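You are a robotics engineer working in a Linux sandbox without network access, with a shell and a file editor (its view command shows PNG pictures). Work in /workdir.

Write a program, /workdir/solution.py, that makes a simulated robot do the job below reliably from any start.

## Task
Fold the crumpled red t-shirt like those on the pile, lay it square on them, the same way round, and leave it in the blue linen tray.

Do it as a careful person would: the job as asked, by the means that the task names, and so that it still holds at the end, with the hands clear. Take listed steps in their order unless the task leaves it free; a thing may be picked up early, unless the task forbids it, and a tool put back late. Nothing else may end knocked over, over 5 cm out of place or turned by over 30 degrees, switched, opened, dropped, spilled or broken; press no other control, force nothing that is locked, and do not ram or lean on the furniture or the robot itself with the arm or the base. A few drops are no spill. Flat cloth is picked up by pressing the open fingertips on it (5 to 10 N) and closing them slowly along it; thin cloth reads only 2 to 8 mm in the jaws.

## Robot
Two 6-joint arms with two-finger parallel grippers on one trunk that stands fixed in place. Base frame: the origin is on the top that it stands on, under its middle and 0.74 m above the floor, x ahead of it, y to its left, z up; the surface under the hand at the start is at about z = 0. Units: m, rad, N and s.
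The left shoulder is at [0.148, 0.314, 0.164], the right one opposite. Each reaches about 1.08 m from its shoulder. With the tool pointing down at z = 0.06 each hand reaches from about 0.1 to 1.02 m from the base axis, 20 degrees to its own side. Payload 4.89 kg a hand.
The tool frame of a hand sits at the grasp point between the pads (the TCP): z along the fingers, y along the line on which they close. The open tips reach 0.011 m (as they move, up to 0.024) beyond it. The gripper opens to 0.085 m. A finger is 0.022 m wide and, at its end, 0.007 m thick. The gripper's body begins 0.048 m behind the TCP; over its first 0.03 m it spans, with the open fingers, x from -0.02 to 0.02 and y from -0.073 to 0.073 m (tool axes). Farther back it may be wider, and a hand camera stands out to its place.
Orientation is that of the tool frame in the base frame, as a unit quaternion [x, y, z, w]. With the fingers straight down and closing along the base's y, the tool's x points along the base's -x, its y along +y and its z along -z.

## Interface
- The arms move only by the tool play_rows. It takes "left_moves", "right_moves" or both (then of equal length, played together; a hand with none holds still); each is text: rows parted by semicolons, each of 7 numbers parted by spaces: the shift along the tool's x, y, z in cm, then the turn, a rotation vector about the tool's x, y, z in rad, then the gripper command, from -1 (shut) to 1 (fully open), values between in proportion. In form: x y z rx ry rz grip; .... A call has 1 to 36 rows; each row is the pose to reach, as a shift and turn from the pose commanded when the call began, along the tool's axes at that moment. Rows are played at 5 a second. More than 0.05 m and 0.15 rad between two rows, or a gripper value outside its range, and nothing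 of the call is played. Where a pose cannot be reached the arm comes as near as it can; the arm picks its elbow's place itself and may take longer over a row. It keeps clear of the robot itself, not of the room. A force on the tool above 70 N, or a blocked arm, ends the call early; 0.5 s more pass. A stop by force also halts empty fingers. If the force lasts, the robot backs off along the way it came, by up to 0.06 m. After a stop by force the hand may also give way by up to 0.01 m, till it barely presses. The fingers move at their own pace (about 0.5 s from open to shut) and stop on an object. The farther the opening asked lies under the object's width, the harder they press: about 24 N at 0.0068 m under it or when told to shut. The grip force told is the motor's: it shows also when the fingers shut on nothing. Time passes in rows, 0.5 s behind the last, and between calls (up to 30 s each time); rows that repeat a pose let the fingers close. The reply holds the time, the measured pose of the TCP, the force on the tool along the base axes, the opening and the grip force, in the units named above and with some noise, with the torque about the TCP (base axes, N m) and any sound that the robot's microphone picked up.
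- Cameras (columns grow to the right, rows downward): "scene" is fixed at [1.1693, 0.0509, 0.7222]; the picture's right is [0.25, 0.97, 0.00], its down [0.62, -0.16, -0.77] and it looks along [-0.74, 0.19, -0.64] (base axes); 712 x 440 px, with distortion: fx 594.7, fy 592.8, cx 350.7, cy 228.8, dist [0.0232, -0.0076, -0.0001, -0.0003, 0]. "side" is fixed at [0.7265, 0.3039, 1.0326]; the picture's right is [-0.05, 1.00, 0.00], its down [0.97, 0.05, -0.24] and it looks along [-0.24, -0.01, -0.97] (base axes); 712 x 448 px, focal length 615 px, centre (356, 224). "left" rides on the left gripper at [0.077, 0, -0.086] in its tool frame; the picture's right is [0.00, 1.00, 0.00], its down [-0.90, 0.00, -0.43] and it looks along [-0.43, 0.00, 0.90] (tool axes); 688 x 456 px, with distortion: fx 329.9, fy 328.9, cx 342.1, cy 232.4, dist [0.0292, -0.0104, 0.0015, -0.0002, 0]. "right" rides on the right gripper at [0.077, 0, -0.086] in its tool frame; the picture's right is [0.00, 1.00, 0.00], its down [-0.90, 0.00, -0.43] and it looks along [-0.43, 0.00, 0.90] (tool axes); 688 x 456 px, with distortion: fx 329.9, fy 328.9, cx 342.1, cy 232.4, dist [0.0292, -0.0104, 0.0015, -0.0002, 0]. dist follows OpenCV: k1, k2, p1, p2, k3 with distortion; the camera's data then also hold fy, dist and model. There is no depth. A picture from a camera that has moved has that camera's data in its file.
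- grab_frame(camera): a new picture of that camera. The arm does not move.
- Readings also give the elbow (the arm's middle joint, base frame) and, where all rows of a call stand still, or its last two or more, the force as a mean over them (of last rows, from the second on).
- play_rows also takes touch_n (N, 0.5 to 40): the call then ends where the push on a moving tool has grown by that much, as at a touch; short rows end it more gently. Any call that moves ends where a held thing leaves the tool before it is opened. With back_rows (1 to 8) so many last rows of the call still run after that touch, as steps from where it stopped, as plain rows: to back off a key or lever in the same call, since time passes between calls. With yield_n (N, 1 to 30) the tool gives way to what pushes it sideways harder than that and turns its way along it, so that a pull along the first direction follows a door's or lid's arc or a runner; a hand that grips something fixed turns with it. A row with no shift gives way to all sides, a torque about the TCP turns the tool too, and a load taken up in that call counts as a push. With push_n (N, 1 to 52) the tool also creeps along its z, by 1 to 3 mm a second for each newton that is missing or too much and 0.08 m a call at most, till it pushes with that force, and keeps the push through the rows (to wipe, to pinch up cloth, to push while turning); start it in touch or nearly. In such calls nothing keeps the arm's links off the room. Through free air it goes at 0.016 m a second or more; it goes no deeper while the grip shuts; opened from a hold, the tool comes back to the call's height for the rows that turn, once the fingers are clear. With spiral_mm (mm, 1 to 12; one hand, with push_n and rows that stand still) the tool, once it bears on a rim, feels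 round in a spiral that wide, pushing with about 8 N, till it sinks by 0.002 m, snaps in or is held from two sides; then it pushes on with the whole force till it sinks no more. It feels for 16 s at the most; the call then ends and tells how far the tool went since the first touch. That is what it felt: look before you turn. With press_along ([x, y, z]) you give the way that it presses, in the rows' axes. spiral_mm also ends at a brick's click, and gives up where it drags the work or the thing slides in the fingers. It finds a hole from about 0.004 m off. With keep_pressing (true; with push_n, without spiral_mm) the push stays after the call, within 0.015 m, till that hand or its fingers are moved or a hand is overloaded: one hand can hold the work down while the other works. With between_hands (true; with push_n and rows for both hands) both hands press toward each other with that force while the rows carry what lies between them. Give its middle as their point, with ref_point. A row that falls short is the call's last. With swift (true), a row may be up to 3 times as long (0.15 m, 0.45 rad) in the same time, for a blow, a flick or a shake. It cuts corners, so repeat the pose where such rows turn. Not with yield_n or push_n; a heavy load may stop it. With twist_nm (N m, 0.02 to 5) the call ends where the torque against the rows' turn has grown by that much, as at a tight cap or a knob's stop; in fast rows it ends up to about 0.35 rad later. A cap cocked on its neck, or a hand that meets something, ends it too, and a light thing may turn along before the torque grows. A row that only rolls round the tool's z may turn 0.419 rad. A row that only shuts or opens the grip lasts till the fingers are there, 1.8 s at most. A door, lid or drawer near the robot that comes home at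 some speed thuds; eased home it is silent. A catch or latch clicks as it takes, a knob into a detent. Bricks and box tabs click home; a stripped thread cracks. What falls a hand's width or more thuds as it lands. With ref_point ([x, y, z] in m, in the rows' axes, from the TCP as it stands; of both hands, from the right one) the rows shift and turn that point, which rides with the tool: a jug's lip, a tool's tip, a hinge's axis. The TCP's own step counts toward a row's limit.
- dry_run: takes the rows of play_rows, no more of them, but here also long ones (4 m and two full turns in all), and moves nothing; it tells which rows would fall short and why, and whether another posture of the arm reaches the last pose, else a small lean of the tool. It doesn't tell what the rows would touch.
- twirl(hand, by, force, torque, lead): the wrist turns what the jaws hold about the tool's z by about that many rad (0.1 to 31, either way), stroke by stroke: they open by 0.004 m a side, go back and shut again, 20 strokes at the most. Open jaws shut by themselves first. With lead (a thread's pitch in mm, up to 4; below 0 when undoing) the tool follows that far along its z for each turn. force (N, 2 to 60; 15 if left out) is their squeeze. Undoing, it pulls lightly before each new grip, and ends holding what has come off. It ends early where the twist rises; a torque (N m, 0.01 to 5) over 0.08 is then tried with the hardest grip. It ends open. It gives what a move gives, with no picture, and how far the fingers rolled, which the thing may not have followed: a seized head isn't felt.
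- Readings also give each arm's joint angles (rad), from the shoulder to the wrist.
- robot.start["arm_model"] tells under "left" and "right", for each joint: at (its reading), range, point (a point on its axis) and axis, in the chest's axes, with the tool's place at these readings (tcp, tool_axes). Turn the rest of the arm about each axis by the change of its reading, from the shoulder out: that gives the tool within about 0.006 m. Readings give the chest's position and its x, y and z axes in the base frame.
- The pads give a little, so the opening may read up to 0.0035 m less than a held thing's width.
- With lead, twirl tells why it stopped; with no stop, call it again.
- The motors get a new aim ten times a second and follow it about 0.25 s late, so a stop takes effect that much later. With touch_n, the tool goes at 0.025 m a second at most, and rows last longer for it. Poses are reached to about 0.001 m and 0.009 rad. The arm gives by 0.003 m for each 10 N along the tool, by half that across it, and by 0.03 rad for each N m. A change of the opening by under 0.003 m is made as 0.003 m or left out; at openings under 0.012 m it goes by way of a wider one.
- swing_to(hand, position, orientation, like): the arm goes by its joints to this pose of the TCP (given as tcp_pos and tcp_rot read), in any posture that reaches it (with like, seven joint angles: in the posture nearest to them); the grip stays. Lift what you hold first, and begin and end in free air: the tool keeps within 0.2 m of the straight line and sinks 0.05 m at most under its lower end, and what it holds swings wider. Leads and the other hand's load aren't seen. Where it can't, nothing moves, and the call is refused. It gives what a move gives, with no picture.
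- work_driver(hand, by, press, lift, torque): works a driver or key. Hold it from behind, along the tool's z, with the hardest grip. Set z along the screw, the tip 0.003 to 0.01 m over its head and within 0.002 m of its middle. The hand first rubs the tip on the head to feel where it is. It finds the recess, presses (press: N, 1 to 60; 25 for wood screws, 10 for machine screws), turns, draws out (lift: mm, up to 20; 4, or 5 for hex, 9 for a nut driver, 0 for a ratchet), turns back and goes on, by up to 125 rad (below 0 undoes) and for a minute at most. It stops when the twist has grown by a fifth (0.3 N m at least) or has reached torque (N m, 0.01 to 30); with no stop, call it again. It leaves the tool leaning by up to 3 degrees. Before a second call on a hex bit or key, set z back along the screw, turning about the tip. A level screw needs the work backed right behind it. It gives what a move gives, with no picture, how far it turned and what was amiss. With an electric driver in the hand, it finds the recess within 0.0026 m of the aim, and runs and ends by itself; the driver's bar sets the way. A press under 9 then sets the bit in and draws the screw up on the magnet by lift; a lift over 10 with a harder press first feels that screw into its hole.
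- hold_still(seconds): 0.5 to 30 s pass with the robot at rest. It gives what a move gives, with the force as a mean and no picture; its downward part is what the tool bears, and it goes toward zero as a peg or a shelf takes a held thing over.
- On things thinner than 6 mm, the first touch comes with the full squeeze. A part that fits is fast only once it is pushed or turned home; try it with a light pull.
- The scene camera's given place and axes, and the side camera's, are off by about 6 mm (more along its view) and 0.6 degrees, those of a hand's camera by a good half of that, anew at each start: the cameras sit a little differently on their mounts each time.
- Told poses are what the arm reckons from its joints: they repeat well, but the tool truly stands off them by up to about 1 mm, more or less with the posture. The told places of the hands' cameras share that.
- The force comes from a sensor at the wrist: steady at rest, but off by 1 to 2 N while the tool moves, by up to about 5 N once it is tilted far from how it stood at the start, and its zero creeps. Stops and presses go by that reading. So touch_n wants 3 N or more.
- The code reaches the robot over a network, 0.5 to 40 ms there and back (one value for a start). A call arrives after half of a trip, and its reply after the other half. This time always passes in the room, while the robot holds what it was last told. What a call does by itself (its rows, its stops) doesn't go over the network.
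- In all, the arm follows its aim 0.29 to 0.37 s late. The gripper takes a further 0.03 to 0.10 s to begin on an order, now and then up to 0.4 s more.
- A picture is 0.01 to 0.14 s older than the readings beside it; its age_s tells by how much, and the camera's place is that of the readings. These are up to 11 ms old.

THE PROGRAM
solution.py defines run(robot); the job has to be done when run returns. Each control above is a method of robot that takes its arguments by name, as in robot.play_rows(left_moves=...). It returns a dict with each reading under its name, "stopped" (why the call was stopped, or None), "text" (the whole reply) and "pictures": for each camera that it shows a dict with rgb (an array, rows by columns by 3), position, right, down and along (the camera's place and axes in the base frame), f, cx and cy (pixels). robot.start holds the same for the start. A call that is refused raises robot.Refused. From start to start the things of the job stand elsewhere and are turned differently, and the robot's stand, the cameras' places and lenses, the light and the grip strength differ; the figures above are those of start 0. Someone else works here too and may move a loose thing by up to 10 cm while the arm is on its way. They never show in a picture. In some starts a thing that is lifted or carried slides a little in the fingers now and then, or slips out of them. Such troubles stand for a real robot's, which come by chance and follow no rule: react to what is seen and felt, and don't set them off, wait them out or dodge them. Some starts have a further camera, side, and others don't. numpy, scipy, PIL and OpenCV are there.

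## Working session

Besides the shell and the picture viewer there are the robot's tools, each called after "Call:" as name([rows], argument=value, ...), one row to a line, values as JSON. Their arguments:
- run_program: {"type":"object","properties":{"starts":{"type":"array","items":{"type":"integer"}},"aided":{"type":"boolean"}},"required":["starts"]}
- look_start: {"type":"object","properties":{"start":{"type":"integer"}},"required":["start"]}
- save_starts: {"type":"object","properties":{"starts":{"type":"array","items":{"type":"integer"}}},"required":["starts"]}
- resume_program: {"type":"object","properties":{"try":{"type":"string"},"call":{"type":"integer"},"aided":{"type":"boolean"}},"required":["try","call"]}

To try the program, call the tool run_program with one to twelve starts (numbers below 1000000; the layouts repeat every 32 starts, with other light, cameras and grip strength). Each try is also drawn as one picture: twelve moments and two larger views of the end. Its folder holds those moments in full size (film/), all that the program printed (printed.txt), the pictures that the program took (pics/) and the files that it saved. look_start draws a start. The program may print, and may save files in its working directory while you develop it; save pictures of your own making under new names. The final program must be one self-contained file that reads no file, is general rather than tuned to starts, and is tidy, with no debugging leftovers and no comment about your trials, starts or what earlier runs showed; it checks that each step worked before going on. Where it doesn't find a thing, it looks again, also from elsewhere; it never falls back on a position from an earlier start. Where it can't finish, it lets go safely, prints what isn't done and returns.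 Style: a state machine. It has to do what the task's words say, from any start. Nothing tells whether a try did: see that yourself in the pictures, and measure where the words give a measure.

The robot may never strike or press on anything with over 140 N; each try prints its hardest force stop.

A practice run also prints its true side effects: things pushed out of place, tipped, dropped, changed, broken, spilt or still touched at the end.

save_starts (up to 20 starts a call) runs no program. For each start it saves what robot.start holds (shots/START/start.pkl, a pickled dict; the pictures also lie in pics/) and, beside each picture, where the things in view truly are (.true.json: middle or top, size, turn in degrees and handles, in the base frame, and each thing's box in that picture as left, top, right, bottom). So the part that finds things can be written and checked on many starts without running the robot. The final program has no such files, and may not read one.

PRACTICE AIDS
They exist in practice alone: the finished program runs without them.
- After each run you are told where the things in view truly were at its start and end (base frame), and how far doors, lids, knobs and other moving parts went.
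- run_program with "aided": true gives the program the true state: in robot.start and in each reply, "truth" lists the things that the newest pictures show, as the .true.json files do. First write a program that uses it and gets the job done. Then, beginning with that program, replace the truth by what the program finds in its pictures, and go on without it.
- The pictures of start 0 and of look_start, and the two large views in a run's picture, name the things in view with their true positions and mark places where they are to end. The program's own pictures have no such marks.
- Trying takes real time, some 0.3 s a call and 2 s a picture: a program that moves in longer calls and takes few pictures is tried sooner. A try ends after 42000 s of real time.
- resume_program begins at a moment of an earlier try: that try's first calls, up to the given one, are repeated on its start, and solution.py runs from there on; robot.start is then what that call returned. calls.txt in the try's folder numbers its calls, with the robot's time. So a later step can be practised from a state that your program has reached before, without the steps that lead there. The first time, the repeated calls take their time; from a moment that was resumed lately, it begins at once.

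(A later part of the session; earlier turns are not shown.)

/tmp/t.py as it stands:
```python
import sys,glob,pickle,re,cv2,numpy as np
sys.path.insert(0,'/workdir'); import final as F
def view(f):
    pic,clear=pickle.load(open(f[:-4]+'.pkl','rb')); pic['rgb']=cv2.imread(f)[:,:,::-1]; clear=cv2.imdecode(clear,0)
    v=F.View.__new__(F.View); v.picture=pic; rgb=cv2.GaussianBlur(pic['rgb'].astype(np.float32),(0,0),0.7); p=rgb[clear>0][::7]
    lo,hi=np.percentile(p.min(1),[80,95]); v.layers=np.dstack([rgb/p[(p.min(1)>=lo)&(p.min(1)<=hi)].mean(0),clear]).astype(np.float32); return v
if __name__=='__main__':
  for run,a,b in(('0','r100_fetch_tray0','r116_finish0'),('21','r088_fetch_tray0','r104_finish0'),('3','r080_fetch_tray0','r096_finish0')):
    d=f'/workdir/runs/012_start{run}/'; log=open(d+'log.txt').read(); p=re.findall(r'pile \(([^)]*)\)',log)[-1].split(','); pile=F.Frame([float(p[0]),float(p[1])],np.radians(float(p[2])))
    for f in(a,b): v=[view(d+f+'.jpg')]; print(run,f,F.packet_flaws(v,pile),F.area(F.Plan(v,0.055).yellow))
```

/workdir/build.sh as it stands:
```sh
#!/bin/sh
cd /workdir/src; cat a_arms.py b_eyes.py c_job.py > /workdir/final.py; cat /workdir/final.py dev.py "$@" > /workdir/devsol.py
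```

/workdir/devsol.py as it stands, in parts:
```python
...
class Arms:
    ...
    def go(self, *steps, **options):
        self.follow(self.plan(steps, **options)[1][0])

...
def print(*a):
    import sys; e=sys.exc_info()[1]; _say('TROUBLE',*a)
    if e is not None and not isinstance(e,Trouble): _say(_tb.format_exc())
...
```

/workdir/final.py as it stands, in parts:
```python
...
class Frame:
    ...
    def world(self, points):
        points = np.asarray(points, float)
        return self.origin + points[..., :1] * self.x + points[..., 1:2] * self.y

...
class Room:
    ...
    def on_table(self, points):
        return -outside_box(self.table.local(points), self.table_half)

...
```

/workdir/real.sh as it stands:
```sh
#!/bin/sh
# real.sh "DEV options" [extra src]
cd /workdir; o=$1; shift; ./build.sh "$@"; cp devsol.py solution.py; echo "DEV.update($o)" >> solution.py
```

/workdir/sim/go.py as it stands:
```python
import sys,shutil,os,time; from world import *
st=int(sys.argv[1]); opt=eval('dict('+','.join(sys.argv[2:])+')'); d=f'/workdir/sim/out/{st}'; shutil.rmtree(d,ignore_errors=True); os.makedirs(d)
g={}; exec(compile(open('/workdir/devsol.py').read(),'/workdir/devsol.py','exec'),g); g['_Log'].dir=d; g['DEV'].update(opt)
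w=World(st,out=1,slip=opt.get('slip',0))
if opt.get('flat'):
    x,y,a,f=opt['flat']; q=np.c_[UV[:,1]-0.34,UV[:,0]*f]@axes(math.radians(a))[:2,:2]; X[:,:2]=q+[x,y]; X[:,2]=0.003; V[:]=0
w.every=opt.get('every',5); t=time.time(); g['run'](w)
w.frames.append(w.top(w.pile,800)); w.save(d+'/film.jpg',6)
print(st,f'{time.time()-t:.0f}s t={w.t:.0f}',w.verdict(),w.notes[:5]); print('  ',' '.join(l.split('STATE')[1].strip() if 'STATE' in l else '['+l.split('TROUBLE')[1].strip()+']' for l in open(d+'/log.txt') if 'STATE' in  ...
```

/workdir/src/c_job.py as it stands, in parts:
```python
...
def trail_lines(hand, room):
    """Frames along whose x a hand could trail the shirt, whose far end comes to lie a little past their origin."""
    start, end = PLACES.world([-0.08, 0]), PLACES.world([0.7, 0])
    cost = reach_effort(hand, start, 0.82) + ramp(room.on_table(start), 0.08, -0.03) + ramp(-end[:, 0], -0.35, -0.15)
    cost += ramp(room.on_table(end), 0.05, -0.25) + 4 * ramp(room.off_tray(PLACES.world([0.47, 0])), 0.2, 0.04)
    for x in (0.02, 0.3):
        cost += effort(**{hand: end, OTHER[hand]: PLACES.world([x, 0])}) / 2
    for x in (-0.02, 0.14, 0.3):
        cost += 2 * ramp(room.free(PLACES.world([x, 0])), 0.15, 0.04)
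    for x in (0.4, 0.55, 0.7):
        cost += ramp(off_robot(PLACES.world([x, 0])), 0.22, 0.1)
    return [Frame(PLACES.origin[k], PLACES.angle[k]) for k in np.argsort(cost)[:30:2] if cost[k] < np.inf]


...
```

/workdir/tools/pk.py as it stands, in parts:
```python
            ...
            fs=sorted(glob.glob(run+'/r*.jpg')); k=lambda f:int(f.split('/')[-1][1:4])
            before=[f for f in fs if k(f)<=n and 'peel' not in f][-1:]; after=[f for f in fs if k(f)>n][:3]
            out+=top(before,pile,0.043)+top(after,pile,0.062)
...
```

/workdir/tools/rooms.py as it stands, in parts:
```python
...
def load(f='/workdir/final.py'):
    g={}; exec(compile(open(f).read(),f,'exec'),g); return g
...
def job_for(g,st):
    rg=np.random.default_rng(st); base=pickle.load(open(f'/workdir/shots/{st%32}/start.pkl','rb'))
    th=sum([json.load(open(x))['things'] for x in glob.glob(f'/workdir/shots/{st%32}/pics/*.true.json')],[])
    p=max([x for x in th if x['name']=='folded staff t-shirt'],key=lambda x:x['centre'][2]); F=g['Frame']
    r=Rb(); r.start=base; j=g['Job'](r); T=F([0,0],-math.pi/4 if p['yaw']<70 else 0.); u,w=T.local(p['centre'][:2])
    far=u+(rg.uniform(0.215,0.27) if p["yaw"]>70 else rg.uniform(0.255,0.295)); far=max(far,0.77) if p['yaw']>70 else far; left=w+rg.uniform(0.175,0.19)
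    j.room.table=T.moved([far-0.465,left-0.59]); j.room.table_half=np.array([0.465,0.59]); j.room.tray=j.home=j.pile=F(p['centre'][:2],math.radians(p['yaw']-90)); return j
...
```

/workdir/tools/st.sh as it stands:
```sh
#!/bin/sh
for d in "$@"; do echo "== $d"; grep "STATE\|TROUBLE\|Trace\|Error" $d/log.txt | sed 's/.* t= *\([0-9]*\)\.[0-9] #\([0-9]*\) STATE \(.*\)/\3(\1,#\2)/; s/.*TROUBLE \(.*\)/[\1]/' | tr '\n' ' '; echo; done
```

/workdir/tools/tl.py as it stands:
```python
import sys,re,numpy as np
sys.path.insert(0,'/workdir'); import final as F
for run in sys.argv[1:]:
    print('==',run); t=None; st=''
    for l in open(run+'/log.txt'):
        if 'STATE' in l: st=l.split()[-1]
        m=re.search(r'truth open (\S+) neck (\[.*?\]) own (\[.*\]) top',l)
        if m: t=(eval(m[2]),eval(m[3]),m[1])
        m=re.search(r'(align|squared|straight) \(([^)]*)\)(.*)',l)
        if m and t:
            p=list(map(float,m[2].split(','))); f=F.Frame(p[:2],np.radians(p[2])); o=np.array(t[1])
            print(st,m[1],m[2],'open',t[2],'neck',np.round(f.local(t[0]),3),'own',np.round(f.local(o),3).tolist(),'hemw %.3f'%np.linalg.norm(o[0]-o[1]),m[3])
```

View /workdir/view/o.jpg

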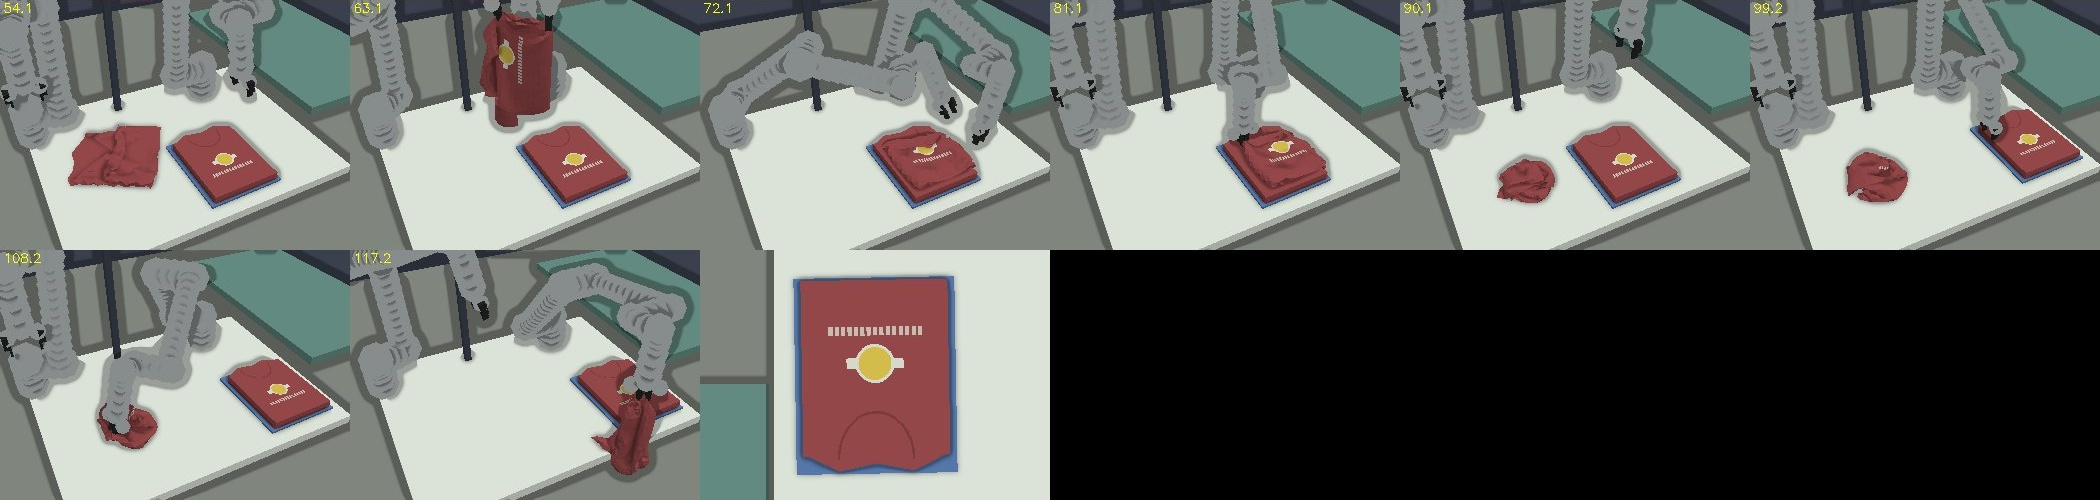

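```bash
cd /workdir; cat > /tmp/tr.py <<'EOF'
import sys; sys.path.insert(0,'/workdir/tools'); from rooms import *
g=load()
for st in (0,2,3,7,8,11,13,4):
    j=job_for(g,st); print(st,end=' ')
    for h in g['HANDS']:
        l=g['trail_lines'](h,j.room); 
        if l: l=l[0]; print(h,np.round(l.world([-0.08,0]),2),np.round(l.world([0.7,0]),2),'%.2f %.2f'%(j.room.on_table(l.world([-0.08,0])),j.room.on_table(l.world([0.7,0]))),end=' | ')
    print()
EOF
python3 /tmp/tr.py; sed -i 's/cost += ramp(room.on_table(end), 0.05, -0.25) + 4/cost += 3 * ramp(room.on_table(end), 0.06, -0.12) + 4/; s/ramp(room.on_table(start), 0.08, -0.03) + ramp/2 * ramp(room.on_table(start), 0.12, -0.03) + ramp/' src/c_job.py; ./build.sh; python3 /tmp/tr.py
```

```text
0 left [ 0.21 -0.15] [0.89 0.24] 0.34 -0.09 | right [0.27 0.11] [ 0.75 -0.51] 0.40 0.02 | 
2 left [ 0.24 -0.18] [0.86 0.3 ] 0.34 -0.07 | right [0.27 0.11] [ 0.75 -0.51] 0.42 0.01 | 
3 left [ 0.24 -0.16] [0.86 0.32] 0.31 -0.00 | right [0.26 0.13] [ 0.81 -0.42] 0.34 0.04 | 
7 left [ 0.21 -0.15] [0.89 0.24] 0.34 -0.08 | right [0.27 0.13] [ 0.75 -0.49] 0.40 0.02 | 
8 left [ 0.22 -0.16] [0.84 0.32] 0.29 -0.07 | right [0.25 0.15] [ 0.73 -0.47] 0.41 -0.02 | 
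11 left [ 0.19 -0.16] [0.91 0.14] 0.26 -0.05 | right [0.28 0.1 ] [ 0.67 -0.58] 0.35 0.03 | 
13 left [ 0.24 -0.16] [0.86 0.32] 0.29 -0.03 | right [0.26 0.11] [ 0.81 -0.44] 0.37 0.01 | 
4 left [0.21 0.15] [0.31 0.92] 0.42 -0.11 | right [0.23 0.21] [ 0.33 -0.56] 0.44 -0.17 | 
0 left [ 0.18 -0.18] [0.8 0.3] 0.31 0.00 | right [0.25 0.15] [ 0.73 -0.47] 0.38 0.06 | 
2 left [ 0.16 -0.18] [0.78 0.3 ] 0.30 0.01 | right [0.25 0.15] [ 0.73 -0.47] 0.40 0.05 | 
3 left [ 0.2  -0.16] [0.82 0.32] 0.27 0.04 | right [0.24 0.15] [ 0.79 -0.4 ] 0.32 0.06 | 
7 left [ 0.18 -0.18] [0.8 0.3] 0.31 0.01 | right [0.25 0.15] [ 0.73 -0.47] 0.38 0.04 | 
8 left [ 0.2  -0.19] [0.75 0.36] 0.26 0.02 | right [0.27 0.19] [ 0.75 -0.43] 0.43 0.02 | 
11 left [ 0.15 -0.16] [0.87 0.14] 0.22 -0.01 | right [0.29 0.07] [ 0.77 -0.55] 0.36 0.07 | 
13 left [ 0.22 -0.19] [0.77 0.36] 0.27 0.05 | right [0.22 0.15] [ 0.77 -0.4 ] 0.33 0.05 | 
4 left [0.21 0.01] [0.31 0.78] 0.32 -0.01 | right [ 0.17 -0.16] [0.89 0.14] 0.23 -0.07 | 
```

```bash
cd /workdir; ./real.sh "max_miss=3,states=40,film=1,tmax=170,raw=1,redo=lambda job,robot:_Log.clock<190"; cat > sim/reg.sh <<'EOF'
#!/bin/sh
# reg.sh tag "opts" starts... : local regression on a frozen copy of the program
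cd /workdir/sim; t=$1; o=$2; shift; shift; export OMP_NUM_THREADS=1 OPENBLAS_NUM_THREADS=1; cp ../devsol.py /tmp/dev_$t.py; rm -f /tmp/reg_$t.txt
for s in "$@"; do a=$(( (s*37)%60 - 120 )); SRC=/tmp/dev_$t.py nice -n 15 python3 go.py $s $(echo "$o" | sed "s/ANG/$a/") 2>&1 | cut -c1-800 >> /tmp/reg_$t.txt; done
EOF
chmod +x sim/reg.sh; sed -i "s#exec(compile(open('/workdir/devsol.py').read(),'/workdir/devsol.py','exec'),g)#src=os.environ.get('SRC','/workdir/devsol.py'); exec(compile(open(src).read(),src,'exec'),g); g['LAST_INSETS']=(0.024,0.024); g['ZIGZAG'][:3]=[(0.33,0.035,0.51),(0.2,0.293,0.278),(0.2,0.138,0.172)]#" sim/go.py
nohup sh -c 'sim/reg.sh a "states=18 max_miss=2 every=9 stop=\"take_back\" flat=(0.5,-0.08,ANG,-1)" 0 1 2 3 5 6 7 8 10 11 12 13 14 15 16 17 18 19 20 21 22 24 25 26 27 30 31; sim/reg.sh b "states=40 max_miss=3 every=15 stop=\"take_back\"" 34 37 38 42 43 46 47 48 49 50 51 52 54 56 57 58' >/dev/null 2>&1 &
sleep 5
```

```text
(no output)
```

Call:
run_program(starts=[7,8,11,13], aided=true)

```text
start 7: the program ran to its end; ended at 227 s after 117 calls; force stops 0; side effects: none; picture: runs/013_start7/film.png
truly, at the start (base frame, m): blue linen tray inside top [0.55, 0.488, 0.004], turned 88.0 degrees; red staff t-shirt middle [0.637, 0.125, 0.039], its own corners (two of the hem, then the upper outer ends) [[0.757, 0.069, 0.002], [0.681, 0.102, 0.002], [0.657, 0.192, 0.001], [0.704, -0.003, 0.001]], the middle of its top edge [0.518, 0.147, 0.002], 14% lying open; folded staff t-shirt middle [0.552, 0.485, 0.033], turned 89.0 degrees; folded staff t-shirt middle [0.544, 0.491, 0.013], turned 87.0 degrees; blue linen tray middle [0.55, 0.488, 0.005], turned 88.0 degrees; burger press plunger middle [0.44, 0.82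, 0.302], slid to -0.0 (shut 0.0, open 0.085)
truly, at the end (base frame, m): blue linen tray inside top [0.552, 0.478, 0.004], turned 87.0 degrees; red staff t-shirt middle [0.434, -0.225, 0.043], its own corners (two of the hem, then the upper outer ends) [[0.509, -0.326, 0.001], [0.509, -0.203, 0.002], [0.387, -0.1, 0.001], [0.459, -0.292, 0.061]], the middle of its top edge [0.38, -0.26, 0.057], 18% lying open
truly, parts that move: burger press plunger slides from 0 (shut) to 85 (open) mm: -0 at the start, -0 to -0 on the way, -0 at the end; towel drawer slides from 0 (shut) to 352 (open) mm: 0 at the start, 0 to 0 on the way, 0 at the end

start 8: the program ran to its end; ended at 243 s after 124 calls; force stops 0; side effects: none; picture: runs/013_start8/film.png
truly, at the start (base frame, m): blue linen tray inside top [0.53, 0.544, 0.004], turned 90.0 degrees; red staff t-shirt middle [0.631, 0.158, 0.039], its own corners (two of the hem, then the upper outer ends) [[0.728, 0.067, 0.002], [0.666, 0.121, 0.002], [0.671, 0.215, 0.001], [0.655, 0.014, 0.001]], the middle of its top edge [0.524, 0.215, 0.002], 14% lying open; folded staff t-shirt middle [0.531, 0.54, 0.033], turned 91.0 degrees; folded staff t-shirt middle [0.524, 0.543, 0.013], turned 90.0 degrees; blue linen tray middle [0.53, 0.544, 0.005], turned 90.0 degrees; burger press plunger middle [0.44, 0.87, 0.302], slid to -0.0 (shut 0.0, open 0.085)
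truly, at the end (base frame, m): blue linen tray inside top [0.527, 0.533, 0.004], turned 90.0 degrees; red staff t-shirt middle [0.504, -0.166, 0.049], its own corners (two of the hem, then the upper outer ends) [[0.49, -0.228, 0.08], [0.493, -0.245, 0.001], [0.433, -0.13, 0.001], [0.51, -0.209, 0.022]], the middle of its top edge [0.438, -0.145, 0.06], 11% lying open
truly, parts that move: burger press plunger slides from 0 (shut) to 85 (open) mm: -0 at the start, -0 to -0 on the way, -0 at the end; towel drawer slides from 0 (shut) to 352 (open) mm: 0 at the start, 0 to 0 on the way, 0 at the end

start 11: the program ran to its end; ended at 261 s after 134 calls; force stops 0; side effects: none; picture: runs/013_start11/film.png
truly, at the start (base frame, m): blue linen tray inside top [0.635, 0.391, 0.004], turned 92.0 degrees; red staff t-shirt middle [0.701, 0.014, 0.039], its own corners (two of the hem, then the upper outer ends) [[0.814, -0.057, 0.002], [0.742, -0.015, 0.002], [0.729, 0.077, 0.001], [0.753, -0.122, 0.001]], the middle of its top edge [0.586, 0.05, 0.002], 14% lying open; burger press plunger middle [0.49, 0.72, 0.302], slid to -0.0 (shut 0.0, open 0.085); folded staff t-shirt middle [0.636, 0.387, 0.033], turned 93.0 degrees; folded staff t-shirt middle [0.629, 0.388, 0.013], turned 92.0 degrees; blue linen tray middle [0.635, 0.391, 0.005], turned 92.0 degrees; salad spinner lid middle [0.205, 0.755, 0.255], turned to -0.0 degrees (shut 0.0, open 105.0)
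truly, at the end (base frame, m): blue linen tray inside top [0.633, 0.376, 0.004], turned 92.0 degrees; red staff t-shirt middle [0.377, -0.26, 0.047], its own corners (two of the hem, then the upper outer ends) [[0.401, -0.378, 0.005], [0.442, -0.263, 0.001], [0.327, -0.304, 0.024], [0.369, -0.328, 0.041]], the middle of its top edge [0.302, -0.214, 0.084], 13% lying open
truly, parts that move: burger press plunger slides from 0 (shut) to 85 (open) mm: -0 at the start, -0 to -0 on the way, -0 at the end; salad spinner lid turns from 0 (shut) to 105 (open) degrees: -0 at the start, -0 to -0 on the way, -0 at the end; fork drawer slides from 0 (shut) to 352 (open) mm: 0 at the start, 0 to 0 on the way, 0 at the end; towel drawer slides from 0 (shut) to 352 (open) mm: 0 at the start, 0 to 0 on the way, 0 at the end

start 13: the program ran to its end; ended at 319 s after 156 calls; force stops 0; side effects: none; picture: runs/013_start13/film.png
truly, at the start (base frame, m): blue linen tray inside top [0.561, 0.542, 0.004], turned 90.0 degrees; red staff t-shirt middle [0.668, 0.123, 0.039], its own corners (two of the hem, then the upper outer ends) [[0.786, 0.063, 0.002], [0.711, 0.098, 0.002], [0.69, 0.189, 0.001], [0.731, -0.008, 0.001]], the middle of its top edge [0.549, 0.149, 0.002], 14% lying open; folded staff t-shirt middle [0.562, 0.539, 0.033], turned 91.0 degrees; folded staff t-shirt middle [0.554, 0.542, 0.013], turned 90.0 degrees; blue linen tray middle [0.561, 0.542, 0.005], turned 90.0 degrees; burger press plunger middle [0.44, 0.87, 0.302], slid to -0.0 (shut 0.0, open 0.085)
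truly, at the end (base frame, m): blue linen tray inside top [0.562, 0.528, 0.004], turned 89.0 degrees; red staff t-shirt middle [0.517, -0.165, 0.049], its own corners (two of the hem, then the upper outer ends) [[0.524, -0.307, 0.002], [0.592, -0.185, 0.006], [0.444, -0.174, 0.001], [0.52, -0.25, 0.034]], the middle of its top edge [0.472, -0.213, 0.08], 12% lying open
truly, parts that move: burger press plunger slides from 0 (shut) to 85 (open) mm: -0 at the start, -0 to -0 on the way, -0 at the end; fork drawer slides from 0 (shut) to 352 (open) mm: 0 at the start, 0 to 0 on the way, 0 at the end; towel drawer slides from 0 (shut) to 352 (open) mm: 0 at the start, 0 to 0 on the way, 0 at the end
```

```bash
cd /workdir; sh tools/st.sh runs/013*; grep -h "flaws\|left_behind\|STRAYS" runs/013*/log.txt | cut -c1-200; rm -f view/o.jpg; sed -i "s/after=\[f for f in fs if k(f)>n\]\[:3\]/after=[f for f in fs if k(f)>n][:1]/" tools/pk.py; python3 tools/pk.py runs/013_start{7,8,11,13}; python3 tools/tl.py runs/013_start{7,8,11,13} | cut -c1-330
```

```text
== runs/013_start11
survey(0,#0) pull_out(4,#5) trail(20,#13) take_far_end(28,#15) trail(41,#26) take_far_end(48,#28) lay_open(67,#39) assess(75,#44) spread(79,#47) draw_flat(102,#52) assess(110,#57) spread(112,#60) draw_flat(129,#65) assess(138,#70) fold_side(140,#73) fold_hem(153,#79) measure(169,#88) fetch_tray(170,#91) drape(189,#100) check(217,#111) [check: sticking out] take_back(219,#113) put_down(236,#119) make_room(243,#122) assess(257,#131) pull_out(261,#134) 
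== runs/013_start13
survey(0,#0) pull_out(4,#5) trail(20,#13) take_far_end(28,#15) trail(47,#26) take_far_end(54,#28) lay_open(75,#39) assess(84,#44) spread(87,#47) draw_flat(107,#52) assess(115,#57) spread(119,#60) draw_flat(133,#65) assess(141,#70) spread(144,#73) draw_flat(164,#78) assess(173,#83) fold_side(178,#89) fold_hem(195,#95) measure(216,#107) fetch_tray(221,#113) drape(246,#122) check(277,#133) [check: sticking out] take_back(279,#135) put_down(293,#141) make_room(300,#144) assess(316,#153) pull_out(319,#156) 
== runs/013_start7
survey(0,#0) pull_out(4,#5) trail(22,#13) take_far_end(30,#15) lay_open(52,#26) assess(60,#31) spread(63,#34) draw_flat(79,#39) assess(88,#44) fold_side(93,#50) fold_hem(109,#56) measure(130,#68) fetch_tray(135,#74) drape(155,#83) check(184,#94) take_back(187,#96) put_down(202,#102) make_room(209,#105) assess(224,#114) pull_out(227,#117) 
== runs/013_start8
survey(0,#0) pull_out(4,#5) trail(20,#13) take_far_end(28,#15) lay_open(44,#26) assess(52,#31) spread(56,#34) draw_flat(75,#39) assess(83,#44) spread(86,#47) draw_flat(105,#52) assess(113,#57) fold_side(116,#60) fold_hem(131,#66) measure(152,#78) fetch_tray(154,#81) drape(179,#90) check(205,#101) [check: off the middle] take_back(207,#103) put_down(218,#109) make_room(225,#112) assess(240,#121) pull_out(242,#124) 
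 8536s t=204.4 #106   left_behind False scoop 0.033 0.45 0.027 truth [0.208, -0.336, 0.027]
 8971s t=219.9 #113   flaws {'sticking out': 3.01, 'off the middle': 0.09, 'too far along': 0.52}
10008s t=265.1 #128   left_behind False scoop 0.033 0.45 0.027 truth [0.179, -0.283, 0.054]
10576s t=279.5 #135   flaws {'sticking out': 2.34, 'off the middle': 0.02, 'too far along': 0.57}
 7753s t=172.9 #89   left_behind False scoop 0.033 0.45 0.027 truth [0.192, -0.331, 0.053]
 8173s t=187.6 #96   flaws {'sticking out': 0.87, 'off the middle': 0.14, 'too far along': 0.27}
 8006s t=192.8 #96   left_behind False scoop 0.033 0.45 0.027 truth [0.286, -0.32, 0.036]
 8396s t=207.9 #103   flaws {'sticking out': 0.91, 'off the middle': 1.06, 'too far along': 0.96}
runs/013_start7 corners [[-0.133, 0.134], [-0.15, -0.114], [0.196, -0.109], [0.172, 0.144]] neck [-0.126  0.01 ] own [[-0.085, -0.026], [-0.1, 0.11], [-0.02, -0.045], [-0.02, 0.077]] top 0.1
runs/013_start8 corners [[-0.161, -0.106], [0.17, -0.111], [0.175, 0.134], [-0.164, 0.126]] neck [-0.163 -0.003] own [[-0.102, -0.034], [-0.095, 0.116], [-0.048, -0.012], [-0.038, 0.104]] top 0.087
runs/013_start11 corners [[-0.158, 0.134], [-0.136, -0.134], [0.173, -0.149], [0.255, 0.116]] neck [-0.154  0.011] own [[0.092, 0.002], [0.128, -0.019], [-0.02, -0.035], [-0.047, 0.014]] top 0.089
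runs/013_start13 corners [[-0.119, 0.144], [-0.132, -0.116], [0.201, -0.123], [0.173, 0.142]] neck [-0.137  0.026] own [[0.114, 0.061], [0.108, -0.078], [0.001, -0.028], [-0.007, 0.059]] top 0.1
== runs/013_start7
assess align 0.512,0.196,-120.7 open 0.86 neck [0.638 0.007] own [[-0.009, -0.192], [-0.012, 0.221], [0.488, 0.334], [0.531, -0.081]] hemw 0.413  mm [2, 4, 3, 3, 2, 3, 3, 3, 6, 4, 2, 2, 6, 5, 8, 5, 6, 12, 50, 48, 46, 44, 41, 31, 27, 23, 14, 17, 14, 12, 11, 10, 9, 8, 9, 10]
fold_side straight 0.521,0.191,-121.7 open 0.86 neck [0.638 0.008] own [[-0.006, -0.202], [-0.015, 0.211], [0.482, 0.332], [0.533, -0.082]] hemw 0.413  side 1
fold_hem squared 0.530,0.189,-122.3 open 0.66 neck [0.638 0.012] own [[-0.003, -0.201], [-0.002, 0.095], [0.482, -0.028], [0.533, -0.08]] hemw 0.297  side 1
measure squared 0.544,0.197,-122.9 open 0.35 neck [0.637 0.013] own [[0.542, -0.212], [0.585, 0.078], [0.484, -0.032], [0.536, -0.082]] hemw 0.294  side 1
== runs/013_start8
assess align 0.565,0.279,-123.7 open 0.78 neck [ 0.638 -0.009] own [[-0.014, 0.18], [0.087, -0.219], [0.579, 0.01], [0.514, 0.351]] hemw 0.413  mm [30, 27, 24, 16, 9, 3, 3, 2, 9, 4, 5, 4, 8, 3, 3, 3, 14, 20, 59, 50, 39, 30, 20, 9, 3, 26, -1, -1, 53, 44, 33, 24, 16, 7, 6, 15]
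assess align 0.549,0.242,-113.8 open 0.87 neck [ 0.643 -0.009] own [[-0.008, -0.218], [-0.015, 0.178], [0.485, 0.305], [0.54, -0.114]] hemw 0.396  mm [30, 28, 26, 26, 26, 26, 26, 25, 2, 8, 9, 5, 11, 7, 8, 5, 3, 3, 11, 7, 4, 3, 2, 4, 5, 9, 5, 9, 10, 11, 12, 14, 14, 14, 17, 17]
fold_side straight 0.515,0.255,-110.6 open 0.87 neck [ 0.642 -0.009] own [[-0.02, -0.18], [-0.005, 0.215], [0.502, 0.314], [0.533, -0.107]] hemw 0.396  side 1
fold_hem squared 0.527,0.254,-110.7 open 0.68 neck [ 0.642 -0.013] own [[-0.022, -0.199], [-0.0, 0.085], [0.496, -0.028], [0.532, -0.113]] hemw 0.285  side 1
measure squared 0.542,0.267,-111.8 open 0.37 neck [ 0.644 -0.011] own [[0.555, -0.199], [0.571, 0.07], [0.505, -0.032], [0.536, -0.111]] hemw 0.270  side 1
== runs/013_start11
assess align 0.786,-0.043,-162.1 open 0.77 neck [0.637 0.013] own [[0.064, -0.07], [0.053, 0.276], [0.524, 0.13], [0.498, -0.331]] hemw 0.346  mm [-1, 4, 21, 4, 3, 3, 3, 5, 7, 10, 8, 3, 2, 3, 3, 11, 15, 19, 19, 42, 50, 56, 62, 71, 82, 100, 122, 86, 58, 37, 38, 63, 68, 77, 84, 62]
assess align 0.831,-0.320,-178.5 open 0.83 neck [0.637 0.01 ] own [[0.015, -0.199], [-0.007, 0.223], [0.526, 0.115], [0.533, -0.348]] hemw 0.423  mm [8, 13, 28, 36, 43, 45, 45, 44, 43, 3, 3, 3, 2, 3, 5, 3, 2, 3, 3, 2, 3, 3, 2, 2, 5, 14, 33, 14, 28, 29, 28, 26, 26, 21, 14, 4]
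fold_side straight 0.831,-0.311,-177.7 open 0.83 neck [0.638 0.01 ] own [[0.012, -0.191], [-0.004, 0.232], [0.528, 0.117], [0.529, -0.346]] hemw 0.423  side -1
fold_hem squared 0.830,-0.301,-176.6 open 0.66 neck [ 0.641 -0.001] own [[0.026, -0.141], [-0.002, 0.24], [0.53, 0.117], [0.522, 0.049]] hemw 0.381  side -1
measure squared 0.832,-0.306,-177.1 open 0.39 neck [ 0.639 -0.003] own [[0.492, -0.14], [0.494, 0.241], [0.528, 0.116], [0.521, 0.052]] hemw 0.382  side -1
== runs/013_start13
assess align 0.555,0.297,-109.1 open 0.78 neck [ 0.632 -0.009] own [[-0.011, 0.051], [0.046, -0.219], [0.511, -0.101], [0.464, 0.331]] hemw 0.277  mm [127, 106, 89, 75, 65, 57, 50, 26, 16, 29, 25, 13, 3, 2, 5, 2, 2, 3, 11, 9, 6, 3, 4, 3, 6, 19, 27, 38, 30, 23, 22, 27, 2, 12, 47, 86]
assess align 0.555,0.312,-107.8 open 0.81 neck [ 0.632 -0.018] own [[-0.03, 0.127], [0.033, -0.232], [0.519, -0.118], [0.469, 0.327]] hemw 0.364  mm [86, 79, 75, 78, 72, 63, 55, 25, 18, 34, 28, 21, 3, 2, 3, 6, 3, 4, 6, 5, 3, 3, 3, 5, 6, 19, 10, -1, 18, 11, 7, 3, 9, 17, 5, 42]
assess align 0.514,0.222,-122.7 open 0.85 neck [0.632 0.009] own [[-0.025, -0.182], [0.013, 0.203], [0.487, 0.35], [0.528, -0.046]] hemw 0.387  mm [8, 4, 5, 4, 3, 3, 3, 3, 3, 5, 4, 3, 5, 4, 6, 2, 4, 6, 56, 51, 47, 43, 38, 34, 32, 28, 29, 15, 14, 16, 18, 21, 23, 21, 16, 8]
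fold_side straight 0.525,0.214,-123.9 open 0.85 neck [0.631 0.009] own [[-0.021, -0.196], [0.008, 0.19], [0.479, 0.346], [0.528, -0.049]] hemw 0.387  side 1
fold_hem squared 0.535,0.210,-125.1 open 0.66 neck [0.63  0.018] own [[-0.022, -0.2], [0.008, 0.101], [0.472, -0.037], [0.526, -0.044]] hemw 0.303  side 1
measure squared 0.542,0.232,-124.3 open 0.34 neck [0.633 0.015] own [[0.526, -0.204], [0.568, 0.081], [0.474, -0.041], [0.529, -0.044]] hemw 0.289  side 1
```

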